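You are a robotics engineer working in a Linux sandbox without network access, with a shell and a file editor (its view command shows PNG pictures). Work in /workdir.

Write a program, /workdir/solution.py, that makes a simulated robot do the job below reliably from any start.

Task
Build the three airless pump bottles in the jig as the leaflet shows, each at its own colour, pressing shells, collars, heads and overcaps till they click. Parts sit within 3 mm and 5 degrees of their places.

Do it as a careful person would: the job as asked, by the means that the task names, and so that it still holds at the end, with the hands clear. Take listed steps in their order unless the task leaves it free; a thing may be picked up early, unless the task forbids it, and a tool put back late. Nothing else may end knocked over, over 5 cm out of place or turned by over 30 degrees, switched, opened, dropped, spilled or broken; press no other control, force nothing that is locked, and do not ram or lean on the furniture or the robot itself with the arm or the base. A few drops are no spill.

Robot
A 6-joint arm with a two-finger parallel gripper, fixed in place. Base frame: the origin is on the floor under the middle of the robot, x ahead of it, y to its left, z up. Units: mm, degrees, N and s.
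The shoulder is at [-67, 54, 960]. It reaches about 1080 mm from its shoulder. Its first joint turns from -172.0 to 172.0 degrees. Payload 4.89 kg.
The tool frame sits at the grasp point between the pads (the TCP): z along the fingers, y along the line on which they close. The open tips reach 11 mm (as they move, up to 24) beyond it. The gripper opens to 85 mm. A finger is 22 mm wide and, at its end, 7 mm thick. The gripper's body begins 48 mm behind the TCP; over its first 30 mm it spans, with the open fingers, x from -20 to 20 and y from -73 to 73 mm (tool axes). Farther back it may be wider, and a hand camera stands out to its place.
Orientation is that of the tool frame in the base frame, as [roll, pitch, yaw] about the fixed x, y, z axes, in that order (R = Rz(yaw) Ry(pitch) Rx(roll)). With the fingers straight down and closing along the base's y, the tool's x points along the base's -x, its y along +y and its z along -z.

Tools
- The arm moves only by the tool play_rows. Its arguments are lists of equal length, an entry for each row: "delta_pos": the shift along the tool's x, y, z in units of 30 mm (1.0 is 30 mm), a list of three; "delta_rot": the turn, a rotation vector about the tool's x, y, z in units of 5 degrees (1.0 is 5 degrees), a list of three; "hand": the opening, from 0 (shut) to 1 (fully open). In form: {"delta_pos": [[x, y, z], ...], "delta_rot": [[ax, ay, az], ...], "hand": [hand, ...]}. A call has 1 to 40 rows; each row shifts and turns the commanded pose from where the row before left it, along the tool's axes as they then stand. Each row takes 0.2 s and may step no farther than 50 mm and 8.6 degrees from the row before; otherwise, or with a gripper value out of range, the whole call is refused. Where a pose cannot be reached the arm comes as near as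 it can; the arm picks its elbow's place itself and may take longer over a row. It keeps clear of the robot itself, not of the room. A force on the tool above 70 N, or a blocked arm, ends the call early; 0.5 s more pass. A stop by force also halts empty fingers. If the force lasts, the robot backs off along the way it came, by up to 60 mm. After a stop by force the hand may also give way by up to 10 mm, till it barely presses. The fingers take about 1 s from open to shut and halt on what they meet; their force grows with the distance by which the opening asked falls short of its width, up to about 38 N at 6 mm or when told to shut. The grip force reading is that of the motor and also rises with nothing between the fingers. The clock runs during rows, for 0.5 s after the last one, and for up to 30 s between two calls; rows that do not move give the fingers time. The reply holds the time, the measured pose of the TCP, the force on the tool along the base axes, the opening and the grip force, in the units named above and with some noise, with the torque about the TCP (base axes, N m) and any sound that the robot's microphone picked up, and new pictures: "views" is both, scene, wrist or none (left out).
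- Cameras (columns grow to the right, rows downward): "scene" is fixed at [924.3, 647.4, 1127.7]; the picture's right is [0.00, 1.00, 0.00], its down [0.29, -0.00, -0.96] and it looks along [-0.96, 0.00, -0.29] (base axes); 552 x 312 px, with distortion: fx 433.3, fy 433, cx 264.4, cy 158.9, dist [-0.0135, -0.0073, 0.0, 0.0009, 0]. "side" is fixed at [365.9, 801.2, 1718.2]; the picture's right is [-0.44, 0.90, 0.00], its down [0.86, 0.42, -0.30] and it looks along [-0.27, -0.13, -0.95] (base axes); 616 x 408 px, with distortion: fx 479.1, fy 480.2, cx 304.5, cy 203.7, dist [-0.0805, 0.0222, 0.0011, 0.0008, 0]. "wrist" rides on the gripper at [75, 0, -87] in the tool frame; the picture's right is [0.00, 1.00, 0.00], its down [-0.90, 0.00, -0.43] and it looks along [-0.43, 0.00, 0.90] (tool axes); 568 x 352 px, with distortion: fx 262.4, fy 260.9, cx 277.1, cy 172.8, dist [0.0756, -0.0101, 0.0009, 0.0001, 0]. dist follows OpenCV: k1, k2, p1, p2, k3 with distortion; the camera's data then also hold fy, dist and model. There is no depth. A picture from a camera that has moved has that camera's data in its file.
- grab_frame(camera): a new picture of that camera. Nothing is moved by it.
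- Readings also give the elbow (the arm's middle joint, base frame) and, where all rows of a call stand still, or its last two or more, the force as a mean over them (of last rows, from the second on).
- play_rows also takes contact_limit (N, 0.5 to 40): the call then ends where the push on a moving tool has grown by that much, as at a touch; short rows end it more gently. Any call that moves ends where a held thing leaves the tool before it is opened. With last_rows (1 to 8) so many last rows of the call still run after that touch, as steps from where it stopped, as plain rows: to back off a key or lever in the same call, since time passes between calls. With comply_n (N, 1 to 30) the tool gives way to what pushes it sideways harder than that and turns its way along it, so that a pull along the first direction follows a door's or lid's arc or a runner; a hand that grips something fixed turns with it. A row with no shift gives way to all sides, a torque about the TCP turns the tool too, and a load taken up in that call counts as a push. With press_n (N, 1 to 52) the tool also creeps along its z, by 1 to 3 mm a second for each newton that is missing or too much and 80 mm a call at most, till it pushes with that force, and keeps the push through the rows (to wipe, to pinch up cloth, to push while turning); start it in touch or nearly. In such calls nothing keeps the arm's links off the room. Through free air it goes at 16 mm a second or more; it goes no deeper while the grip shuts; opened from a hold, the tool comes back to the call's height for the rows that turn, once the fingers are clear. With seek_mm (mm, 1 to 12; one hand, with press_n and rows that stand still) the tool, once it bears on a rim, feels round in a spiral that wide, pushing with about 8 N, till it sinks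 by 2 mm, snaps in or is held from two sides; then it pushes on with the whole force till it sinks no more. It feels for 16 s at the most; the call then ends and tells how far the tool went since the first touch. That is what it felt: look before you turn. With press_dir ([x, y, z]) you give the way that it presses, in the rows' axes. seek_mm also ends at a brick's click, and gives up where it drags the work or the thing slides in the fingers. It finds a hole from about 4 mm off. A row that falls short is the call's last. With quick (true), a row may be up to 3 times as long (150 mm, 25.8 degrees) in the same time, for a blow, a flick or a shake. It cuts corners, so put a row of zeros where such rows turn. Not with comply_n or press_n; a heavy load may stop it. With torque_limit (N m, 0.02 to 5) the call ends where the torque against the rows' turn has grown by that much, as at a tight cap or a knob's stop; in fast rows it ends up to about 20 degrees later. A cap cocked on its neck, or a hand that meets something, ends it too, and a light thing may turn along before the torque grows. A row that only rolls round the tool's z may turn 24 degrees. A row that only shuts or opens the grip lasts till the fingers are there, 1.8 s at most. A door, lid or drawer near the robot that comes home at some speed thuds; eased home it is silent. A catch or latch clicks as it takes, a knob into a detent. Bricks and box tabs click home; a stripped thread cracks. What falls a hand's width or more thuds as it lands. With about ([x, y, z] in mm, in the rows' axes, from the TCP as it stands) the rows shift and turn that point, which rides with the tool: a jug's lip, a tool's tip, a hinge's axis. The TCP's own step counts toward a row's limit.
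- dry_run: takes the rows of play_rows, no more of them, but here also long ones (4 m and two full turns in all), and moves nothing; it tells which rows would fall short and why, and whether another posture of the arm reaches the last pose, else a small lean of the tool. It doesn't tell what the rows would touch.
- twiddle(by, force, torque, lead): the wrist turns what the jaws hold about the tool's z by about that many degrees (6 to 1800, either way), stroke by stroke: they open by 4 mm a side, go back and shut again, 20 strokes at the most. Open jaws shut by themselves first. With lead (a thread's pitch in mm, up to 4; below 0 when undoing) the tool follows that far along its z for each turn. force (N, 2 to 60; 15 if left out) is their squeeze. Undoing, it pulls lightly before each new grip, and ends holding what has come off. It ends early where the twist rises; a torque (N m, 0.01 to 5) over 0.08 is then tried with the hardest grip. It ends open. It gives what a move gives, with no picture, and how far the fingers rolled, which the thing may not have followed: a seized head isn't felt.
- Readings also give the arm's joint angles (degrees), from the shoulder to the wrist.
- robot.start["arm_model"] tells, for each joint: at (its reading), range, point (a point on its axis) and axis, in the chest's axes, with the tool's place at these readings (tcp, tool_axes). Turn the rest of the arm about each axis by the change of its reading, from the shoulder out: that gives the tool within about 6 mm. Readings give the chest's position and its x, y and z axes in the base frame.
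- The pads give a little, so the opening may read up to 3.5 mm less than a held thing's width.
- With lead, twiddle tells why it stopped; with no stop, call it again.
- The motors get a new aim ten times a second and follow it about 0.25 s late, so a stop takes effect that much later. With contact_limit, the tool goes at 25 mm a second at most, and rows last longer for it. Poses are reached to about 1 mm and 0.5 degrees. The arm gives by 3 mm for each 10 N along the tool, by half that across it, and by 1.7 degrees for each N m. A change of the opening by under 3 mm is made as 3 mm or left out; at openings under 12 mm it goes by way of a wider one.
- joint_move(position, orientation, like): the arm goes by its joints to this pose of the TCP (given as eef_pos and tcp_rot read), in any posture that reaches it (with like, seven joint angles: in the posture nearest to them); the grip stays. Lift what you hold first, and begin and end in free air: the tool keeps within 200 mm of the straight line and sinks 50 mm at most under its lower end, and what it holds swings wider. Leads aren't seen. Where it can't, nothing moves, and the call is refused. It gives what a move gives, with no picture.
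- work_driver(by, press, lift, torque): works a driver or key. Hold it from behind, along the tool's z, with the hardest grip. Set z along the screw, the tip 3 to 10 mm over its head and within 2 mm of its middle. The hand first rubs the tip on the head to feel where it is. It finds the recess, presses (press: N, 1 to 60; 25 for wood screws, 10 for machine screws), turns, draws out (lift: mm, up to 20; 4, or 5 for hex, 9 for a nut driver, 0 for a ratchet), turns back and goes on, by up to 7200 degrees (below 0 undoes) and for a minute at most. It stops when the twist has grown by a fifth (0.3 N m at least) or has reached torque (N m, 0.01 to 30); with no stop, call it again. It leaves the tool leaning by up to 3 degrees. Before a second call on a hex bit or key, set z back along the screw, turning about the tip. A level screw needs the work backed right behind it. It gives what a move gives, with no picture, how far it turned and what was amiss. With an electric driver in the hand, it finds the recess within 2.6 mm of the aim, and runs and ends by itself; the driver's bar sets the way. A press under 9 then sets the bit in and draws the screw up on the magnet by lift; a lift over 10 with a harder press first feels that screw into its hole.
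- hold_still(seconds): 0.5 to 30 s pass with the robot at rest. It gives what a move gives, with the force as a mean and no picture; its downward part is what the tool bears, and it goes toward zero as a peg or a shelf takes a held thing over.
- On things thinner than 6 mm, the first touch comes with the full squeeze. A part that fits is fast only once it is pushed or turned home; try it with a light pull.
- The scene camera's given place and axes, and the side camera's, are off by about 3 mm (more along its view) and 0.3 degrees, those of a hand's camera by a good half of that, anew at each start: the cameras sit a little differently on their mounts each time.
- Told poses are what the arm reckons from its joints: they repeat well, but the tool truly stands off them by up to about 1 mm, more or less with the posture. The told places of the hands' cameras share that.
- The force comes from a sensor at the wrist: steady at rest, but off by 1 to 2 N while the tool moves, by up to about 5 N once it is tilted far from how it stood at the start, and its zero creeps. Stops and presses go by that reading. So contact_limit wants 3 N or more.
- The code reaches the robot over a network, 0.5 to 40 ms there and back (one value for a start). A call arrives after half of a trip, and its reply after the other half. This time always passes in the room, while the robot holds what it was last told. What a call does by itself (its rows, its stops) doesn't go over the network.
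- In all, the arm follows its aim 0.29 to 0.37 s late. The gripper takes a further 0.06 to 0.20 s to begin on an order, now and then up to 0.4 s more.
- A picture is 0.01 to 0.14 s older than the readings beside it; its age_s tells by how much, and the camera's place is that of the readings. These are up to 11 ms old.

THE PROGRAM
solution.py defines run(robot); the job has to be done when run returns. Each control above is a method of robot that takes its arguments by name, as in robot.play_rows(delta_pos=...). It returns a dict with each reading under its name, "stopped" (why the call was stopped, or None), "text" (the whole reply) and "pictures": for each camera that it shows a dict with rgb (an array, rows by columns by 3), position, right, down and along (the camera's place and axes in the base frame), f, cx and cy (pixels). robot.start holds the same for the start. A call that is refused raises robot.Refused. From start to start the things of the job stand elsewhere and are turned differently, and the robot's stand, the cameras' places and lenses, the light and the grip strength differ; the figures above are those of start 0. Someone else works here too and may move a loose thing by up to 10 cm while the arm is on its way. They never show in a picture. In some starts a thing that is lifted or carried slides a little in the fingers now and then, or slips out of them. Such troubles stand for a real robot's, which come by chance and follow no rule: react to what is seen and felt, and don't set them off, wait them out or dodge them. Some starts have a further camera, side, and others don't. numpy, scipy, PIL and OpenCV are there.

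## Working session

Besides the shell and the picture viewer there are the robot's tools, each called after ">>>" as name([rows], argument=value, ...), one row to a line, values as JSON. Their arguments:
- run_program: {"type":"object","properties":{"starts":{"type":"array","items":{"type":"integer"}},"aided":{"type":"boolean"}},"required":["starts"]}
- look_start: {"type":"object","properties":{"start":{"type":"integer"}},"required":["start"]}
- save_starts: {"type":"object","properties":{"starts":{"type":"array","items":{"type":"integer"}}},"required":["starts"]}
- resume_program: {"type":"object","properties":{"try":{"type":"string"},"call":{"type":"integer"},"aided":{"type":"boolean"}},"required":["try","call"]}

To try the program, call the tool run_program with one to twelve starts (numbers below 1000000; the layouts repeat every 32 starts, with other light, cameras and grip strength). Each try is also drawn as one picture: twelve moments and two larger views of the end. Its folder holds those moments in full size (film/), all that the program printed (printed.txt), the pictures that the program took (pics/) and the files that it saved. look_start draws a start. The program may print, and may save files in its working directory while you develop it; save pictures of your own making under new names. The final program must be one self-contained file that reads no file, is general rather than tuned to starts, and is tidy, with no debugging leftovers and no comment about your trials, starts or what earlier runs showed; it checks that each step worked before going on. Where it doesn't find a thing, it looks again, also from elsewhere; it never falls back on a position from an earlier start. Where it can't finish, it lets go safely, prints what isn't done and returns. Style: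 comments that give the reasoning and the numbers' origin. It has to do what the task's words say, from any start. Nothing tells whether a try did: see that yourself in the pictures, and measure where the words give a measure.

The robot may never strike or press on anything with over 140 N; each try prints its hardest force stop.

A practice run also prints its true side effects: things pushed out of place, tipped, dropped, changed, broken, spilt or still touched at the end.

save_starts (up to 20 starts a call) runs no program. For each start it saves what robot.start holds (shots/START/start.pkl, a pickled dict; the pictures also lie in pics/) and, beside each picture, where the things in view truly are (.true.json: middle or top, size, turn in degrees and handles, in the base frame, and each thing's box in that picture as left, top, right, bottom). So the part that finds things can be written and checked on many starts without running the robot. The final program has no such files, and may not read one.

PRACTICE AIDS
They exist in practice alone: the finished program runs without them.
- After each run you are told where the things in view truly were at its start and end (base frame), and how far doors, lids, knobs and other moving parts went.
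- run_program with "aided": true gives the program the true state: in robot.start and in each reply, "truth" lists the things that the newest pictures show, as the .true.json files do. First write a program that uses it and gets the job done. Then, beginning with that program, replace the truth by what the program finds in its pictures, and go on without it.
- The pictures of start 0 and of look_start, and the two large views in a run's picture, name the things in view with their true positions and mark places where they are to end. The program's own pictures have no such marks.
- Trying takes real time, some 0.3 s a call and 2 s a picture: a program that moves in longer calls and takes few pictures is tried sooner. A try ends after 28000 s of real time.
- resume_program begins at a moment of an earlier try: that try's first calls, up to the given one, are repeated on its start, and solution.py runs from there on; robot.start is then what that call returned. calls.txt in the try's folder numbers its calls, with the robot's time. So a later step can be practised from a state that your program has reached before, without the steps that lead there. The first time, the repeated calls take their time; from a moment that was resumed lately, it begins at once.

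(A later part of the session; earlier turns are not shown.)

```bash
cd /workdir; ls; ls src dev runs | head -80; wc -l src/*.py; cat src/a_base.py
```

```text
dev
pics
runs
shots
solution.py
src
start0
v
dev:
__pycache__
build.sh
core.py
crop1.py
data.py
draw.py
grip.py
lib0.py
meas.py
meas2.py
mont.py
par.sh
t_cal.py
t_jig.py
t_parts.py
t_rims.py
t_room.py
t_vote.py

runs:
005_start0
006_start0
007_start0
008_start0
009_start0
010_start0
011_start0
011_start25
012_start11
012_start25
013_start33
013_start34
013_start36
013_start41
013_start43
013_start48
013_start52
013_start57
013_start59
013_start61

src:
a_base.py
b_view.py
c_parts.py
c_room.py
d_arm.py
  203 src/a_base.py
  245 src/b_view.py
  177 src/c_parts.py
  214 src/c_room.py
  168 src/d_arm.py
 1007 total
"""Builds the three airless pump bottles in their jig.

The leaflet's steps are taken in order: feet, shells, refills, collars, heads
(nozzles to the labels' side), overcaps.  All places come from the wrist camera,
which is first calibrated on the jig.  Every part is looked at before it is
gripped and again in the fingers, and is pressed home with the fingertips.

Units: mm, degrees, N; base frame unless said otherwise.
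"""
import functools
import itertools

import cv2
import numpy as np
from scipy import ndimage
from scipy.optimize import least_squares, linear_sum_assignment, minimize
from scipy.spatial import cKDTree
from scipy.spatial.transform import Rotation

UP = np.array([0.0, 0.0, 1.0])
COLOURS = ("pink", "teal", "purple")
STEPS = ("foot", "shell", "refill", "collar", "head", "overcap")

# The jig, measured in close pictures.  Its frame: origin at the middle pocket on
# the top face, x from pink to purple, y away from the labels.
POCKET_X = {"pink": -80.0, "teal": 0.0, "purple": 80.0}
POCKET_RADIUS, POCKET_DEPTH = 19.3, 8.0
JIG_X, JIG_Y, JIG_HEIGHT = (-118.0, 118.0), (-44.0, 30.0), 20.0
LABEL_X, LABEL_Y = (-24.0, 24.0), (-40.0, -25.0)
MAT_THICKNESS = 8.0


class Trouble(Exception):
    """A step did not go as expected; the job looks again and plans anew."""


# --------------------------------------------------------------------------
# Geometry and kinematics
# --------------------------------------------------------------------------

def unit(v):
    v = np.asarray(v, float)
    return v / np.maximum(np.linalg.norm(v, axis=-1, keepdims=True), 1e-9)


def turn(rotvec):
    """Rotation matrix of a rotation vector in degrees."""
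    return Rotation.from_rotvec(np.asarray(rotvec, float), degrees=True).as_matrix()


def turn_between(A, B):
    """Rotation vector (degrees, base axes) that takes orientation A to B."""
    return Rotation.from_matrix(B @ A.T).as_rotvec(degrees=True)


def angle(a, b):
    return np.degrees(np.arccos(np.clip(unit(a) @ unit(b), -1, 1)))


def heading(azimuth):
    a = np.radians(azimuth)
    return np.stack([np.cos(a), np.sin(a), 0 * a], -1)


def azimuth_of(v):
    return np.degrees(np.arctan2(v[1], v[0]))


def wrap(a):
    return (a + 180) % 360 - 180


def frame(axis):
    """Orientations (..., 3, 3) whose z is axis; the identity for UP."""
    z = unit(axis)
    y = unit(np.cross(z, np.where(np.abs(z[..., 2:]) > 0.8, [1.0, 0, 0], UP)))
    return np.stack([np.cross(y, z), y, z], -1)


def tool_down(azimuth, lean=0.0):
    """Tool orientation with the camera's side towards azimuth.  The fingers point
    down and, with a positive lean (camera on top), towards that azimuth."""
    h, t = heading(azimuth), np.radians(lean)
    x, z = h * np.cos(t) + UP * np.sin(t), h * np.sin(t) - UP * np.cos(t)
    return np.column_stack([x, np.cross(z, x), z])


def grid(*axes):
    return np.stack(np.meshgrid(*axes, indexing="ij"), -1).reshape(-1, len(axes)).astype(float)


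def ring(radius, z, count):
    """Points of a level circle, and its tangents."""
    spokes = heading(np.arange(count) * 360.0 / count)
    return radius * spokes + z * UP, np.cross(UP, spokes)


class Solid:
    """A box, or a cylinder along its z.  margin: the least distance to keep from it,
    which is as large as its place is unsure."""

    def __init__(self, origin, R, low, high, margin, is_round=False):
        low, high = np.array(low, float), np.array(high, float)
        self.middle, self.half, self.R = origin + R @ (low + high) / 2, np.abs(high - low) / 2, R
        self.margin, self.is_round = margin, is_round
        self.top = self.middle[2] + np.abs(R[2]) @ self.half

    def corners(self):
        """Points that span it; so many for a large box that a picture of a bit of it holds some."""
        if self.is_round:
            local = np.vstack([ring(self.half[0], z, 24)[0] for z in (-self.half[2], self.half[2])])
        else:
            local = grid(*[np.linspace(-half, half, 2 + int(half / 10)) for half in self.half])
        return local @ self.R.T + self.middle

    def distance(self, points):
        local = np.abs((points - self.middle) @ self.R)
        out = local - self.half
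        if self.is_round:
            out = np.c_[np.hypot(local[:, 0], local[:, 1]) - self.half[0], out[:, 2]]
        return np.linalg.norm(np.maximum(out, 0), axis=1) + np.minimum(out.max(1), 0)

    def hides(self, points, eye):
        """Whether it stands between the points and the eye; its own surface does not."""
        start, way, half = (points - self.middle) @ self.R, (eye - points) @ self.R + 1e-9, self.half - 0.8
        ends = np.stack([(-half - start) / way, (half - start) / way])
        enter, leave = np.maximum(ends.min(0).max(1), 0), np.minimum(ends.max(0).min(1), 1)
        if self.is_round:
            a, b = (way[:, :2] ** 2).sum(1), (way[:, :2] * start[:, :2]).sum(1)
            root = np.sqrt(np.maximum(b * b - a * ((start[:, :2] ** 2).sum(1) - half[0] ** 2), 0))
            enter, leave = np.maximum(enter, (-b - root) / a), np.minimum(leave, (-b + root) / a)
        return enter < leave


# Link lengths as robot.start["arm_model"] gives them.
HUB = np.array([60.0, 0.0, 960.0])
UPPER_ARM, FOREARM, SIDE_OFFSET, WRIST_LINK, HAND_LENGTH = 425.0, 392.0, 134.0, 100.0, 242.0
# Its ranges less a margin; the elbow stays bent, as a straight arm tracks badly.
JOINT_LOW = np.array([-165.0, -85.0, 18.0, -55.0, 20.0, -168.0])
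JOINT_HIGH = np.array([165.0, 105.0, 150.0, 225.0, 160.0, 168.0])


def joints_for(p, R, slack=0.0):
    """The six joint angles (elbow up) for a pose of the TCP, or None.  slack widens the ranges."""
    z = R[:, 2]
    wrist = p - HAND_LENGTH * z - HUB
    reach = np.hypot(wrist[0], wrist[1])
    if reach < 2 * SIDE_OFFSET:
        return None
    base = np.arctan2(wrist[1], wrist[0]) - np.arcsin(SIDE_OFFSET / reach)
    out = np.array([np.cos(base), np.sin(base), 0.0])
    side = np.array([-out[1], out[0], 0.0])
    link = unit(np.cross(z, side))
    x, height = (wrist - WRIST_LINK * link) @ out, wrist[2] - WRIST_LINK * link[2]
    bend = (x * x + height * height - UPPER_ARM ** 2 - FOREARM ** 2) / (2 * UPPER_ARM * FOREARM)
    if abs(bend) > 1:
        return None
    elbow = np.arccos(bend)
    shoulder = np.arctan2(x, height) - np.arctan2(FOREARM * np.sin(elbow), UPPER_ARM + FOREARM * bend)
    q = np.degrees([base, shoulder, elbow, shoulder + elbow + np.arctan2(link[2], link @ out),
                    np.arccos(np.clip(z @ side, -1, 1)),
                    np.arctan2(R[:, 0] @ np.cross(link, z), -R[:, 0] @ link)])
    return q if np.all((q >= JOINT_LOW - slack) & (q <= JOINT_HIGH + slack)) else None


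def arm_at(q):
    """Pose of the TCP at these joint angles, and the arm's corners from the elbow on."""
    base, shoulder, elbow, pitch, swing, roll = np.radians(q)
    out = np.array([np.cos(base), np.sin(base), 0.0])
    side = np.array([-out[1], out[0], 0.0])
    elbow_at = HUB + UPPER_ARM * (out * np.sin(shoulder) + UP * np.cos(shoulder))
    forearm_end = elbow_at + FOREARM * (out * np.sin(shoulder + elbow) + UP * np.cos(shoulder + elbow))
    link = out * np.cos(pitch - shoulder - elbow) + UP * np.sin(pitch - shoulder - elbow)
    knuckle = forearm_end + SIDE_OFFSET * side
    wrist = knuckle + WRIST_LINK * link
    z = side * np.cos(swing) + np.cross(side, link) * np.sin(swing)
    x = -link * np.cos(roll) + np.cross(link, z) * np.sin(roll)
    R = np.column_stack([x, np.cross(z, x), z])
    return wrist + HAND_LENGTH * z, R, np.array([elbow_at, forearm_end, knuckle, wrist])


FULL_OPENING = 85.0
CAMERA_AT = np.array([75.0, 0.0, -87.0])
CAMERA_ALONG = unit([-0.43, 0.0, 0.90])


def tip_reach(opening):
    """How far the fingertips stand beyond the TCP.  They swing on 57.5 mm links:
    11 mm when open and 24 mm when shut, as touches on the mat bear out."""
    return np.sqrt(57.5 ** 2 - (opening / 2 - 5.5) ** 2) - 33.0


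def finger_boxes(opening):
    """Each finger as boxes (low corner, high corner) in the tool frame: the pad, the
    joint behind it, and the links up to the palm."""
    y, tip = opening / 2, tip_reach(opening)
    one = [((-11, y, tip - 38), (11, y + 7.5, tip)),
           ((-14, y, tip - 46), (14, y + 17, tip - 38)),
           ((-20, y, tip - 66), (20, y + 31, tip - 45)),
           ((-20, 0, -92), (20, max(y + 28, 60), -50))]
    boxes = np.array(one, float)
    return np.concatenate([boxes, boxes * [1, -1, 1]])
```

```bash
cd /workdir; cat src/b_view.py
```

```text
# --------------------------------------------------------------------------
# Pictures
# --------------------------------------------------------------------------

# Hue of each colour in the plane (log R/G, log B/G) about grey, and its spread.
HUES = {"pink": (8.0, 24.0), "teal": (183.0, 28.0), "purple": (58.0, 24.0)}


def ramp(x, low, high):
    return np.clip((x - low) / (high - low), 0, 1)


def sample(image, uv):
    """Bilinear values at pixel places (..., 2); zero outside the picture."""
    flat = np.ascontiguousarray(uv, np.float32).reshape(-1, 2)
    rows = np.concatenate([flat, np.zeros((-len(flat) % 256, 2), np.float32)]).reshape(-1, 256, 2)
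    values = cv2.remap(image, rows, None, cv2.INTER_LINEAR)
    return values.reshape((-1,) + image.shape[2:])[:len(flat)].reshape(uv.shape[:-1] + image.shape[2:])


class View:
    """A picture with its camera, and what each pixel's colour says."""

    def __init__(self, picture, hand=None):
        """hand: the TCP's position, orientation and opening, for a wrist picture."""
        rgb = np.asarray(picture["rgb"], np.float32)
        self.shape = rgb.shape[:2]
        self.f = np.array([picture["f"], picture.get("fy", picture["f"])], np.float32)
        self.centre = np.array([picture["cx"], picture["cy"]], np.float32)
        self.dist = np.asarray(picture.get("dist", np.zeros(5)), np.float32)
        self.told = (np.asarray(picture["position"], float),
                     np.array([picture["right"], picture["down"], picture["along"]], float))
        self.hand = hand
        self.correct(np.zeros(6))

        self.clear = np.ones(self.shape, np.float32)      # 0 where the fingers hide the room
        self.clear[[0, 1, -2, -1]] = self.clear[:, [0, 1, -2, -1]] = 0
        self.fingers = []
        if hand is not None:
            p, R, opening = hand
            self.fingers = [Solid(p, R, low, high, 0) for low, high in finger_boxes(opening)[[0, 1, 2, 4, 5, 6]]]
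            self.clear[self.outline([finger.corners() for finger in self.fingers], grow=3)] = 0

        # Most of any picture is mat, table or floor, so its median is the light's grey.
        smooth = cv2.GaussianBlur(rgb, (0, 0), 0.7)
        log = np.log(smooth + 12)
        tint = log[..., [0, 2]] - log[..., 1:2]
        plain = (self.clear > 0) & (smooth[..., 1] > 30) & (np.abs(tint).max(2) < 0.45)
        grey = np.median(tint[plain], axis=0) if plain.any() else np.zeros(2, np.float32)
        tint -= grey
        hue, strength = np.degrees(np.arctan2(tint[..., 1], tint[..., 0])), np.hypot(tint[..., 0], tint[..., 1])
        self.colour = {name: (ramp(strength, 0.10, 0.24) * ramp(-np.abs(wrap(hue - at)), -spread - 6, -spread + 4))
                       .astype(np.float32) for name, (at, spread) in HUES.items()}
        self.light = smooth.mean(2)
        # Edges are sought in brightness and, counted more, in colour: shadows have none.
        r, g, b = np.moveaxis(cv2.GaussianBlur(rgb, (0, 0), 0.5) * np.exp([-grey[0], 0, -grey[1]]), 2, 0)
        self.shades = np.dstack([(r + g + b) / 3, 1.5 * (r - g), 1.5 * (b - g)]).astype(np.float32)

    def correct(self, error):
        """Applies the mount's error: a shift and a turn, both in the camera's axes."""
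        position, axes = self.told
        self.position, self.axes = position + error[:3] @ axes, turn(error[3:]).T @ axes

    def project(self, points):
        local = (points - self.position.astype(points.dtype)) @ self.axes.T.astype(points.dtype)
        depth = np.maximum(local[..., 2], 1.0)
        x, y = np.clip(local[..., 0] / depth, -1.6, 1.6), np.clip(local[..., 1] / depth, -1.6, 1.6)
        k1, k2, p1, p2 = self.dist[:4]
        r2 = np.minimum(x * x + y * y, 2.0)
        scale = 1 + r2 * (k1 + k2 * r2) + 2 * (p1 * y + p2 * x)
        return np.stack([x * scale + p2 * r2, y * scale + p1 * r2], -1) * self.f + self.centre

    def rays(self, uv):
        K = np.array([[self.f[0], 0, self.centre[0]], [0, self.f[1], self.centre[1]], [0, 0, 1]])
        xy = cv2.undistortPoints(np.asarray(uv, float).reshape(-1, 1, 2), K, self.dist)[:, 0]
        return unit(np.c_[xy, np.ones(len(xy))] @ self.axes)

    def frames(self, points):
        uv = self.project(points)
        return ((uv > 4) & (uv < np.array(self.shape[::-1]) - 5)).all(1)

    def sees(self, points):
        return sample(self.clear, self.project(np.asarray(points, float))) > 0.99

    def outline(self, solids, grow=0):
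        """Mask of the pixels that convex solids, given by their corners, cover."""
        mask = np.zeros(self.shape, np.uint8)
        for corners in solids:
            local = (corners - self.position) @ self.axes.T
            corners = corners[np.abs(local[:, :2]).max(1) < 1.6 * local[:, 2]]
            if len(corners):
                hull = cv2.convexHull(np.round(self.project(corners) * 16).astype(np.int32))
                cv2.fillConvexPoly(mask, hull, 1, shift=4)
        if grow:
            disc = cv2.getStructuringElement(cv2.MORPH_ELLIPSE, (2 * abs(grow) + 1,) * 2)
            mask = (cv2.dilate if grow > 0 else cv2.erode)(mask, disc)
        return mask > 0

    def find_edges(self, points, tangents, reach):
        """Looks across each model edge, up to reach pixels either way, for the picture's.
        Gives the pixel found, the normal, how far off it lies, and its weight (0 to 1)."""
        uv = self.project(points)
        along = unit(self.project(points + 0.2 * tangents) - uv)
        normal = np.c_[-along[:, 1], along[:, 0]]
        steps = np.arange(-np.ceil(2 * reach) - 3, np.ceil(2 * reach) + 4) / 2
        line = uv[:, None] + steps[:, None] * normal[:, None]
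        shades = sum(sample(self.shades, line + k * along[:, None]) for k in (-1, 0, 1)) / 3
        slope = np.linalg.norm(shades[:, 2:] - shades[:, :-2], axis=2)
        # Grain and shading grow with brightness, so a dark part's faint edges count too.
        level = 3.0 + 0.04 * shades[:, 2:-2, 0]
        before, here, after = slope[:, :-2], slope[:, 1:-1], slope[:, 2:]
        steps = steps[2:-2]
        merit = np.sqrt(here / level) * np.exp(-(steps / reach) ** 2) * ((here >= before) & (here > after))
        pick = np.arange(len(uv)), merit.argmax(1)
        a, b, c = before[pick], here[pick], after[pick]
        off = steps[pick[1]] + np.clip(0.25 * (a - c) / np.minimum(a - 2 * b + c, -1e-6), -0.25, 0.25)
        weight = ramp(b / level[pick], 0.6, 2.0) * (merit[pick] > 0)
        return uv + off[:, None] * normal, normal, off, weight


# --------------------------------------------------------------------------
# The jig
# --------------------------------------------------------------------------

def rectangle(xs, ys, spacing=3.0):
    """Points along the sides of a level rectangle, and their tangents."""
    corners = np.array([[xs[0], ys[0], 0], [xs[1], ys[0], 0], [xs[1], ys[1], 0], [xs[0], ys[1], 0]])
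    points, tangents = [], []
    for a, b in zip(corners, np.roll(corners, -1, 0)):
        at = np.arange(spacing, np.linalg.norm(b - a) - spacing / 2, spacing)
        points.append(a + at[:, None] * unit(b - a))
        tangents.append(np.tile(unit(b - a), (len(at), 1)))
    return np.vstack(points), np.vstack(tangents)


class Jig:
    def __init__(self, origin, yaw):
        self.origin, self.yaw, self.R = np.array(origin, float), yaw, turn([0, 0, yaw])
        self.mat_z = self.origin[2] - JIG_HEIGHT

    def to_base(self, local):
        return np.asarray(local, float) @ self.R.T + self.origin

    def to_local(self, points):
        return (points - self.origin) @ self.R

    def pocket(self, colour):
        return self.to_base([POCKET_X[colour], 0, -POCKET_DEPTH])

    def corners(self):
        return self.to_base(grid(JIG_X, JIG_Y, (-JIG_HEIGHT, 0)))

    def label(self, colour):
        return self.to_base(grid(LABEL_X, LABEL_Y, [0]) + [POCKET_X[colour], 0, 0])

    @staticmethod
    def edges():
        """The printed labels and the top's outline; a pocket's rim is bevelled and blurs."""
        sides = [rectangle(JIG_X, JIG_Y, 5.0)] + [rectangle(np.add(LABEL_X, x), LABEL_Y) for x in POCKET_X.values()]
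        return np.vstack([s[0] for s in sides]), np.vstack([s[1] for s in sides])

    def likeness(self, view):
        """0 to 1: three labels in their colours on a bare plate that is brighter than the mat."""
        score = 1.0
        for name, x in POCKET_X.items():
            patch = self.to_base(grid(x + np.linspace(-21, 21, 15), np.linspace(-38, -27, 4), [0]))
            score = min(score, sample(view.colour[name], view.project(patch)).mean() / 0.6)
        plate = self.to_base(grid([-110, -44, -36, 36, 44, 110], np.linspace(-36, 22, 8), [0]))
        around = self.to_base(np.vstack([grid(np.linspace(-110, 110, 12), [-62, 44], [0])]))
        plate, around = view.project(plate), view.project(around)
        coloured = sample(sum(view.colour.values()), plate).mean()
        contrast = np.median(sample(view.light, plate)) / (np.median(sample(view.light, around)) + 1)
        return score * (1 - ramp(coloured, 0.15, 0.4)) * ramp(contrast, 1.1, 1.5)


def spot_jig(view):
    """The jig in one picture, or None: three labels in an evenly spaced row.  Their known
    spacing gives the distance, so the leaflet's small drawings of it come out too far away."""
    slopes = []
    for name in COLOURS:
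        mask = cv2.morphologyEx((view.colour[name] > 0.5).astype(np.uint8), cv2.MORPH_CLOSE, np.ones((3, 3)))
        _, _, stats, middles = cv2.connectedComponentsWithStats(mask)
        middles = middles[1:][stats[1:, cv2.CC_STAT_AREA] >= 20]
        if not len(middles):
            return None
        rays = view.rays(middles)
        rays = rays[rays[:, 2] < -0.25]
        slopes.append(rays / -rays[:, 2:])
    best, best_score = None, 0.5
    for pink, teal, purple in itertools.product(*slopes):
        drop = (POCKET_X["purple"] - POCKET_X["pink"]) / max(np.linalg.norm(purple - pink), 1e-6)
        below_shoulder = HUB[2] - (view.position[2] - drop)
        if 0 < below_shoulder < 450 and np.linalg.norm(teal - (pink + purple) / 2) * drop < 7:
            yaw = azimuth_of(purple - pink)
            jig = Jig(view.position + teal * drop - heading(yaw + 90) * np.mean(LABEL_Y), yaw)
            score = jig.likeness(view)
            if score > best_score:
                best, best_score = jig, score
    return best


def fit_jig(jig, views, touched=None):
    """Fits the jig's edges in all views, and the camera's mount with them; touched is the
    height of its top, once felt.  Gives the jig, the mount's error and the share of edges met."""
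    points, tangents = Jig.edges()
    x = np.r_[jig.origin, jig.yaw, np.zeros(6)]
    # The mount is told to be off by about 2 mm and 0.2 degrees.
    mount_sd = np.repeat([2.0, 0.2], 3)

    def place(x):
        for view in views:
            view.correct(x[4:])
        return Jig(x[:3], x[3])

    for reach in (5, 4, 3, 2, 2, 1.5, 1.5):
        jig, found = place(x), []
        for view in views:
            uv, normal, off, weight = view.find_edges(jig.to_base(points), tangents @ jig.R.T, reach)
            weight *= view.sees(jig.to_base(points))
            found.append((uv, normal, weight / np.hypot(1, 3 * off / reach), weight * (np.abs(off) < 1)))

        def misfit(x):
            world = place(x).to_base(points)
            return np.concatenate([weight * ((view.project(world) - uv) * normal).sum(1)
                                   for view, (uv, normal, weight, _) in zip(views, found)]
                                  + [x[4:] / mount_sd * 0.5, [0 if touched is None else 8 * (x[2] - touched)]])

        x = least_squares(misfit, x, x_scale="jac", max_nfev=6).x
    jig = place(x)
    seen = sum(view.sees(jig.to_base(points)).sum() for view in views)
    return jig, x[4:], sum(met.sum() for *_, met in found) / max(seen, 1)



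def locate_jig(views):
    """The jig from all views that show it, or None.  Each tells its direction well and its
    distance poorly, so their lines of sight are crossed."""
    spots = [(view, jig) for view in views for jig in [spot_jig(view)] if jig]
    if not spots:
        return None
    rays = unit([jig.origin - view.position for view, jig in spots])
    trust = np.eye(3) - 0.99 * rays[:, :, None] * rays[:, None]
    origin = np.linalg.solve(trust.sum(0), sum(t @ jig.origin for t, (_, jig) in zip(trust, spots)))
    return Jig(origin, azimuth_of(sum(jig.R[:, 0] for _, jig in spots)))
```

```bash
cd /workdir; cat src/c_parts.py
```

```text
# --------------------------------------------------------------------------
# The parts
# --------------------------------------------------------------------------

SHELL_LENGTH = {"pink": 52.0, "teal": 64.0, "purple": 84.0}
NOZZLE_HEIGHT, NOZZLE_TIP = 10.0, 15.0


class Shape:
    """A part's form, measured in close pictures.
    drums: its cylinders (radius, bottom, top, in the bottle's colour or else white);
    rims: the circles (radius, height) that show as edges;
    seat: the height of its base over the pocket's floor in the finished bottle."""

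    def __init__(self, kind, colour):
        n = SHELL_LENGTH[colour]
        self.drums, self.rims, self.seat = {
            "foot": ([(18, 0, 16, 1), (14, 16, 22, 1)],
                     [(17.7, 0.8), (17.8, 16), (13.7, 16.3), (13.7, 21.5)], 0),
            "shell": ([(18, 0, n - 8, 1), (16, n - 8, n, 1)],
                      [(17.9, 0.1), (14.8, 0), (18, n - 8), (16.2, n - 7.8), (15.6, n), (14.5, n)], 16),
            "refill": ([(13.5, 0, n - 21, 0), (13.5, n - 21, n - 12, 1), (13.5, n - 12, n - 6, 0), (7, n - 6, n + 4, 0)],
                       [(13.5, 1.2), (13.5, n - 21), (13.5, n - 12), (13.5, n - 7.5), (6.6, n + 4), (4.3, n + 4)], 22),
            "collar": ([(18, 0, 22, 1), (15.7, 22, 28, 1), (3, 28, 38, 0)],
                       [(17.9, 0.5), (17.8, 21.7), (15.5, 22), (15.4, 27.6), (3, 28.5), (2.8, 38)], n + 8),
            "head": ([(12, 0, 16, 1)], [(11.9, 0.4), (11.4, 16)], n + 40),
            "overcap": ([(18, 0, 31, 1)], [(17.9, 0.4), (17.5, 30.8)], n + 30),
        }[kind]
        self.radius, self.length = self.drums[0][0], self.drums[-1][2]
        self.barrel = max(top for radius, _, top, _ in self.drums if radius == self.radius)
        painted = [z for _, *ends, paint in self.drums if paint for z in ends]
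        self.painted_middle = (min(painted) + max(painted)) / 2


SHAPES = {(kind, colour): Shape(kind, colour) for kind in STEPS for colour in COLOURS}


class Part:
    """A part in a pose: the middle of its base, and its axis towards its top."""

    def __init__(self, kind, colour, base, axis):
        self.kind, self.colour, self.key, self.shape = kind, colour, (kind, colour), SHAPES[kind, colour]
        self.base, self.axis = np.array(base, float), unit(axis)
        self.match = 0.0

    def __str__(self):
        return "%s %s" % (self.colour, self.kind)

    def at(self, height):
        return self.base + height * self.axis

    @property
    def middle(self):
        return self.at((self.shape.barrel + self.shape.length) / 4)

    @property
    def lowest(self):
        rim = np.sqrt(max(1 - self.axis[2] ** 2, 0))
        return min(self.at(z)[2] - radius * rim for radius, *ends, _ in self.shape.drums for z in ends)

    def moved(self, shift, spin=(0, 0, 0)):
        """The same part shifted, and turned about its middle."""
        R = turn(spin)
        return Part(*self.key, self.middle + shift + R @ (self.base - self.middle), R @ self.axis)

    def solids(self, margin=3.0):
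        R = frame(self.axis)
        return [Solid(self.base, R, (-r, -r, low), (r, r, top), margin, True) for r, low, top, _ in self.shape.drums]

    def outline(self, view, grow):
        return view.outline([solid.corners() for solid in self.solids()], grow)

    def edges(self, view, others):
        """Points and tangents of its rims and flanks that the view shows."""
        R = frame(self.axis)
        eye = (view.position - self.base) @ R
        spacing = np.linalg.norm(eye) / view.f[0] * 2.5
        lines = [ring(radius, z, int(2 * np.pi * radius / spacing) + 1) for radius, z in self.shape.rims]
        for radius, low, top, _ in self.shape.drums:
            if np.hypot(*eye[:2]) > radius:
                spread = np.degrees(np.arccos(radius / np.hypot(*eye[:2])))
                heights = np.arange(low + 1, top - 0.9, spacing / np.hypot(*unit(eye)[:2]))
                for side in (-spread, spread):
                    flank = radius * heading(azimuth_of(eye) + side) + heights[:, None] * UP
                    lines.append((flank, np.tile(UP, (len(heights), 1))))
        points, tangents = np.vstack([l[0] for l in lines]) @ R.T + self.base, np.vstack([l[1] for l in lines]) @ R.T
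        shown = view.frames(points)
        sight, size = unit(self.middle - view.position), np.hypot(self.shape.length, 2 * self.shape.radius) / 2
        for solid in self.solids() + view.fingers + others:
            to_solid = solid.middle - view.position
            if to_solid @ to_solid - (to_solid @ sight) ** 2 < (size + np.linalg.norm(solid.half)) ** 2:
                shown &= ~solid.hides(points, view.position)
        return points[shown], tangents[shown]


def fit_edges(part, views, others, shift_sd, spin_sd, reaches=(4, 3, 2, 1.5, 1.5)):
    """Fits the part's edges to the views.  shift_sd and spin_sd (3 x 3) have as columns the
    ways in which its pose may be off, and by how much.  Sets match, the share of edges met."""
    start, x, R = part, np.zeros(6), np.eye(3)
    ways = np.block([[shift_sd, np.zeros((3, 3))], [np.zeros((3, 3)), spin_sd]])
    for count, reach in enumerate(reaches):
        if count % 3 == 0:
            edges = [(view, (points - part.middle) @ R, tangents @ R) for view in views
                     for points, tangents in [part.edges(view, others)] if len(points) >= 8]
        rows, offs, weights = [], [], []
        for view, spokes, tangents in edges:
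            spokes = spokes @ R.T
            _, normal, off, weight = view.find_edges(part.middle + spokes, tangents @ R.T, reach)
            uv = view.project(part.middle + spokes + 0.1 * np.eye(4, 3)[:, None])
            by_shift = ((uv[:3] - uv[3]) * normal).sum(2).T / 0.1
            rows.append(np.c_[by_shift, np.radians(np.cross(spokes, by_shift))] @ ways)
            offs.append(off)
            weights.append(weight)
        if not rows:
            return start.moved(np.zeros(3))
        rows, off, weight, step = np.vstack(rows), np.concatenate(offs), np.concatenate(weights), np.zeros(6)
        for _ in range(4):
            # Cauchy weights; neighbouring points err alike, so each counts as good to 1.5 px.
            trust = weight / (1 + ((off - rows @ step) / (0.3 * reach)) ** 2) / 1.5 ** 2
            step = np.linalg.solve(rows.T @ (rows * trust[:, None]) + np.eye(6), rows.T @ (trust * off) - x)
        x += step
        shift, spin = np.split(ways @ x, 2)
        part, R = start.moved(shift, spin), turn(spin)
    part.match = np.mean(weight * np.exp(-((off - rows @ step) / 0.8) ** 2))
    return part


class Glimpse:
    """The rays, of all views, that pass near a spot, and how much of one colour each shows."""

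    def __init__(self, views, evidence, spot, radius):
        eyes, rays, values = [], [], []
        for view, (colour, known) in zip(views, evidence):
            distance = np.linalg.norm(spot - view.position)
            if distance < 600:
                across = grid(*[np.arange(-radius, radius + 1, 3.0)] * 2)
                points = spot + across[np.hypot(*across.T) < radius] @ frame(spot - view.position)[:, :2].T
                uv = view.project(points)
                use = sample(known, uv) > 0.5
                eyes.append(np.tile(view.position, (use.sum(), 1)))
                rays.append(unit(points[use] - view.position))
                values.append(sample(colour, uv)[use])
        self.spot = spot
        self.eyes, self.rays = np.float32(np.vstack(eyes) - spot), np.float32(np.vstack(rays))
        self.values = np.concatenate(values)

    def render(self, part, blur):
        """How much of each ray the part's coloured drums would cover.  Seen along a ray, a
        drum is an ellipse drawn along a line; nearer drums are laid over farther ones."""
        axis, cos = np.float32(part.axis), self.rays @ np.float32(part.axis)
        sin = np.sqrt(np.maximum(1 - cos * cos, 1e-6))
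        to_eye = self.eyes - np.float32(part.base - self.spot)
        beside = to_eye - self.rays * (to_eye * self.rays).sum(1, keepdims=True)
        along = beside @ axis / sin
        across2 = np.maximum((beside * beside).sum(1) - along * along, 0)
        squash2 = np.maximum(cos * cos, 0.01)
        from_top, from_base, open_ = 0.0, 0.0, 1.0
        for radius, low, top, paint in part.shape.drums:
            beyond2 = np.maximum(np.abs(along - (low + top) / 2 * sin) - (top - low) / 2 * sin, 0) ** 2 / squash2
            size = np.sqrt(across2 + beyond2) + 1e-3
            cover = np.clip(0.5 - (size - radius) * size / np.sqrt(across2 + beyond2 / squash2 + 1e-6) / blur, 0, 1)
            from_top = from_top * (1 - cover) + paint * cover
            from_base, open_ = from_base + paint * cover * open_, open_ * (1 - cover)
        return np.where(cos < 0, from_top, from_base)

    def fit(self, part, blurs):
        """Slides a resting part, and turns a lying one, till it covers the colour best.  Gives it
        with its gain: the rays of that colour that it accounts for, less those it wrongly claims."""
        ways = np.diag([1, 1, 0, 0, 0, 3.0])[[0, 1] if part.axis[2] else [0, 1, 5]]
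        for blur in blurs:
            drawn = self.render(part, blur)
            slopes = np.stack([self.render(part.moved(way[:3], way[3:]), blur) - drawn for way in ways], 1)
            step = np.linalg.solve(slopes.T @ slopes + 0.05 * np.eye(len(ways)), slopes.T @ (self.values - drawn))
            part = part.moved(*np.split(np.clip(step, -12, 12) @ ways, 2))
        drawn = self.render(part, 2.5)
        return part, drawn @ (2 * self.values - drawn)
```

```bash
cd /workdir; cat src/c_room.py
```

```text
# --------------------------------------------------------------------------
# The table and what stands on it
# --------------------------------------------------------------------------

LEAFLET_WIDTH, LEAFLET_HEIGHT, LEAFLET_LEAN = 420.0, 300.0, 29.0       # an A3 card on a prop


def seen_at(views, images, points):
    """For each view: its image's values at the points, and whether it sees them."""
    uv = [view.project(np.float32(points)) for view in views]
    return (np.array([sample(image, at) for image, at in zip(images, uv)]),
            np.array([sample(view.clear, at) for view, at in zip(views, uv)]) > 0.99)


def find_mat(jig, views):
    """The dark mat lies square with the jig and ends where the bright table begins."""
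    xs, ys = np.arange(-600, 601, 4.0), np.arange(-400, 301, 4.0)
    light, seen = seen_at(views, [view.light for view in views], jig.to_base(grid(xs, ys, [-JIG_HEIGHT])))
    darkest = np.where(seen, light, 255).min(0) * seen.any(0)
    level = np.where(seen.any(0), (light * seen).sum(0) / np.maximum(seen.sum(0), 1), darkest).reshape(len(xs), len(ys))
    ends = []
    for places, rows in ((xs, level[:, (ys > -180) & (ys < 20)]), (ys, level[np.abs(xs) < 240].T)):
        profile = np.percentile(rows, 30, axis=1)
        bright = profile > 1.45 * np.median(profile[np.abs(places + 70) < 100])
        ends.append((np.max(places[bright & (places < 0)], initial=places[0]),
                     np.min(places[bright & (places > 0)], initial=places[-1])))
    (x0, x1), (y0, y1) = ends
    return Solid(jig.origin, jig.R, (x0, y0, -JIG_HEIGHT - 30), (x1, y1, -JIG_HEIGHT), 1.0)


def find_leaflet(jig, views):
    """The leaning plane behind the jig on which all views agree about the print: what is
    darker than the white round it.  Its solid takes in the prop behind it."""
    images = []
    for view in views:
        paper = cv2.morphologyEx(view.light, cv2.MORPH_CLOSE, np.ones((21, 21)))
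        images.append(cv2.GaussianBlur((1 - view.light / (paper + 1)) * (paper > 0.6 * np.percentile(paper, 95)), (0, 0), 1.2))
    us, vs = np.arange(-340, 341, 5.0), np.arange(20, LEAFLET_HEIGHT, 5.0)
    sheet = grid(us, [0], vs)

    def plane(x):
        return (jig.to_base([0, x[0], -JIG_HEIGHT - MAT_THICKNESS]),
                jig.R @ turn([0, 0, x[1]]) @ turn([-LEAFLET_LEAN, 0, 0]))

    def agreement(x):
        origin, R = plane(x)
        ink, seen = seen_at(views, images, sheet @ R.T + origin)
        count = seen.sum(0)
        mean = (ink * seen).sum(0) / np.maximum(count, 1)
        spread = np.sqrt((((ink - mean) * seen) ** 2).sum(0) / np.maximum(count - 1, 1))
        return np.clip(mean - 2 * spread, 0, 0.2) * (count >= 2) * np.minimum(count, 4) / 4

    x = max(grid(np.arange(84, 240, 12), np.arange(-20, 21, 5)), key=lambda x: agreement(x).sum())
    for step in (0.5, 0.25):
        x = max(x + grid([-12, 0, 12], [-5, 0, 5]) * step, key=lambda x: agreement(x).sum())
    drawn = sheet[agreement(x) > 0.08, 0]
    if len(drawn) < 100:
        return None
    # The print ends within 35 mm of the card's sides; what was not seen of it may lie on either side.
    left, right = np.percentile(drawn, [1, 99]) + [-35, 35]
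    return Solid(*plane(x), (min(left, right - LEAFLET_WIDTH), 0, 0),
                 (max(right, left + LEAFLET_WIDTH), 140, LEAFLET_HEIGHT + 10), 10.0)


class Heap:
    """Something shapeless, like a cloth, as the points of a 12 mm grid that it fills."""
    margin = 12.0

    def __init__(self, points):
        self.points, self.tree, self.top = points, cKDTree(points), points[:, 2].max()
        self.middle, self.half = (points.max(0) + points.min(0)) / 2, np.ptp(points, axis=0) / 2

    def corners(self):
        return self.points

    def distance(self, points):
        return self.tree.query(points)[0]

    def hides(self, points, eye):
        return np.zeros(len(points), bool)


def find_heaps(jig, views):
    """Whatever has a bottle's colour from all sides and is far bigger than any part."""
    axes = np.arange(-750, 751, 12.0), np.arange(-300, 451, 12.0), np.arange(-22, 180, 12.0)
    points, heaps = jig.to_base(grid(*axes)), []
    values, seen = seen_at(views, [np.dstack([view.colour[name] for name in COLOURS]) for view in views], points)
    for colour in np.moveaxis(values, 2, 0):
        filled = (seen.sum(0) >= 2) & ((colour * seen).sum(0) > 0.8 * seen.sum(0))
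        labels, _ = ndimage.label(filled.reshape([len(axis) for axis in axes]))
        # The largest part fills 50 of the grid's cells.
        for label in np.flatnonzero(np.bincount(labels.ravel()) > 300)[1:]:
            heaps.append(Heap(points[labels.ravel() == label]))
    return heaps


class Room:
    """All that is known of the table: the fixed things, the loose parts and the built ones."""

    def __init__(self, jig):
        self.jig, self.loose, self.built = jig, {}, {}
        self.table_z = jig.mat_z - MAT_THICKNESS
        # Until it has been seen, the arm keeps off all that could stand there.
        self.mat = Solid(jig.origin, jig.R, (-900, -400, -100), (900, 600, 80), 5.0)
        self.clutter = [Solid(jig.origin, jig.R @ turn([-20, 0, 0]), (-900, 90, -100), (900, 600, 330), 5.0)]
        self.backdrop = []

    def measure(self, views):
        self.mat, self.clutter = find_mat(self.jig, views), [find_leaflet(self.jig, views) or self.clutter[0]]
        self.clutter += find_heaps(self.jig, views)
        self.backdrop = [points[points[:, 2] > self.table_z - 1] for points in (thing.corners() for thing in self.clutter)]

    def solids(self, without=()):
        jig = self.jig
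        fixed = [Solid(jig.origin, jig.R, (-900, -400, -100), (900, 600, self.table_z - jig.origin[2]), 1.0),
                 Solid(jig.origin, jig.R, (JIG_X[0], JIG_Y[0], -JIG_HEIGHT), (JIG_X[1], JIG_Y[1], 0), 1.0), self.mat]
        parts = [part.solids(margin) for group, margin in ((self.loose, 3.0), (self.built, 1.0))
                 for part in group.values() if part.key not in without]
        return fixed + self.clutter + sum(parts, [])

    def floor(self, spot):
        """The height of what a part there would rest on."""
        x, y, _ = self.jig.to_local(spot)
        if JIG_X[0] < x < JIG_X[1] and JIG_Y[0] < y < JIG_Y[1]:
            in_pocket = min(np.hypot(x - at, y) for at in POCKET_X.values()) < 8
            return self.jig.origin[2] - POCKET_DEPTH * in_pocket
        return self.jig.mat_z if self.mat.distance(np.array([[*spot[:2], self.mat.top - 1]]))[0] < 0 else self.table_z

    def rested(self, part):
        return part.moved(UP * (self.floor(part.middle) - part.lowest))

    def evidence(self, view, colour, parts):
        """One colour in a view, and where it tells anything: not where a known thing accounts
        for it, nor where another colour may stand in front."""
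        shown = view.colour[colour]
        other = sum(view.colour.values()) - shown > 0.3
        spoken_for = view.outline([self.jig.label(colour)] + self.backdrop, grow=4)
        for part in itertools.chain(self.built.values(), parts):
            if part.colour == colour:
                spoken_for |= part.outline(view, grow=3)
        known = view.clear * ~other * ~(spoken_for & (shown > 0.05))
        return shown * known, known

    def refine(self, part, views):
        """The pose near this one that fits the views' edges best.  A part is taken to rest flat,
        and a standing one to be upright, unless another pose fits clearly better."""
        views = sorted((view for view in views if view.sees(part.middle[None])[0]),
                       key=lambda view: np.linalg.norm(view.position - part.middle))[:7]
        others = self.solids(without=[part.key])[1:]
        lies, pivot = abs(part.axis[2]) < 0.5, part.shape.painted_middle
        axis = unit(part.axis * [1, 1, 0]) if lies else UP
        tried = []
        for way in (1, -1):
            if lies or way > 0 or part.kind not in ("refill", "collar"):
                start = self.rested(Part(*part.key, part.at(pivot) - way * pivot * axis, way * axis))
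                fitted = fit_edges(start, views, others, np.diag([3, 3, 0.7]), np.diag([0.5, 0.5, 8]))
                tried.append((fitted, 0 if lies or way > 0 else 0.1))
        best = max(tried, key=lambda entry: entry[0].match - entry[1])[0]
        # On the edge of the mat or the jig, or on another part, it may lean.
        around = best.middle + ring(best.shape.length / 2 if lies else best.shape.radius, 0, 8)[0]
        if 0.2 < best.match < 0.45 or len({self.floor(spot) for spot in around}) > 1:
            free = others, np.eye(3) * 3, np.eye(3) * 6
            leans = [np.cross(UP, best.axis) * k for k in (-12, 12)] if lies else ring(20, 0, 6)[0]
            starts = [fit_edges(start, views[:4], *free, (4, 3, 2))
                      for start in [part] + [best.moved(np.zeros(3), lean) for lean in leans]]
            tried.append((fit_edges(max(starts, key=lambda start: start.match), views, *free), 0.06))
        return max(tried, key=lambda entry: entry[0].match - entry[1])[0]

    def search(self, views, colour, kinds):
        """Finds these kinds of one colour, the other loose parts being where they are known to be.
        The spot where most views show the colour is taken first; every kind is tried there in
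        every posture, and what the best of them covers is struck out.  In the end the kinds are
        dealt out to the spots, one to each."""
        places = self.jig.to_base(grid(np.arange(-600, 601, 8.0), np.arange(-320, 361, 8.0), np.arange(-16, 60, 14.0)))
        open_ = np.all([thing.distance(places) > 8 for thing in self.clutter], axis=0)
        spots, struck = [], list(self.loose.values())
        for _ in range(len(kinds) + 4):
            evidence = [self.evidence(view, colour, struck) for view in views]
            blurred, seen = seen_at(views, [cv2.GaussianBlur(np.dstack(pair), (0, 0), 6) for pair in evidence], places)
            # The root lets a refill's thin band count nearly as much as a whole part.
            near = np.abs(blurred[..., 0]) ** 0.25
            say = seen * np.where((near > 0.3) | (blurred[..., 1] > 0.95), 1, 0.3)
            votes = (near * say).sum(0) / np.maximum(say.sum(0) + 1, 3.5) * open_
            if votes.max() < 0.22:
                break
            spot = places[votes.argmax()]
            open_ &= np.linalg.norm(places - spot, axis=1) > 22
            tried = self.try_kinds(views, evidence, colour, kinds, spot)
            best, merit = max(tried, key=lambda entry: entry[1])
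            if merit > 0:
                spots.append(tried)
                struck.append(best)
        merits = np.array([[merit for _, merit in tried] for tried in spots]).reshape(-1, len(kinds))
        for row, column in zip(*linear_sum_assignment(np.sqrt(merits), maximize=True)):
            if merits[row, column] > 0:
                self.loose[kinds[column], colour] = spots[row][column][0]

    def try_kinds(self, views, evidence, colour, kinds, spot):
        """For each kind: its best pose near the spot, and its merit by colour and by edges."""
        glimpse, tried = Glimpse(views, evidence, spot, 52), []
        for kind in kinds:
            starts = [Part(kind, colour, spot - SHAPES[kind, colour].painted_middle * axis, axis)
                      for axis in [UP, *heading(np.arange(0, 180, 45.0))]]
            standing, *lying = [glimpse.fit(self.rested(part), (16, 10, 6)) for part in starts]
            rough = standing, max(lying, key=lambda entry: entry[1])
            tried.append([glimpse.fit(self.rested(part), (5, 3, 3)) for part, _ in rough])
        most = max(gain for poses in tried for _, gain in poses)
        results = []
        for poses in tried:
            fits = [(self.refine(part, views), gain) for part, gain in poses if gain > max(0.7 * most, 8)]
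            merits = [(part, gain * part.match * (part.match > 0.3)) for part, gain in fits]
            results.append(max(merits, key=lambda entry: entry[1], default=(None, 0.0)))
        return results
```

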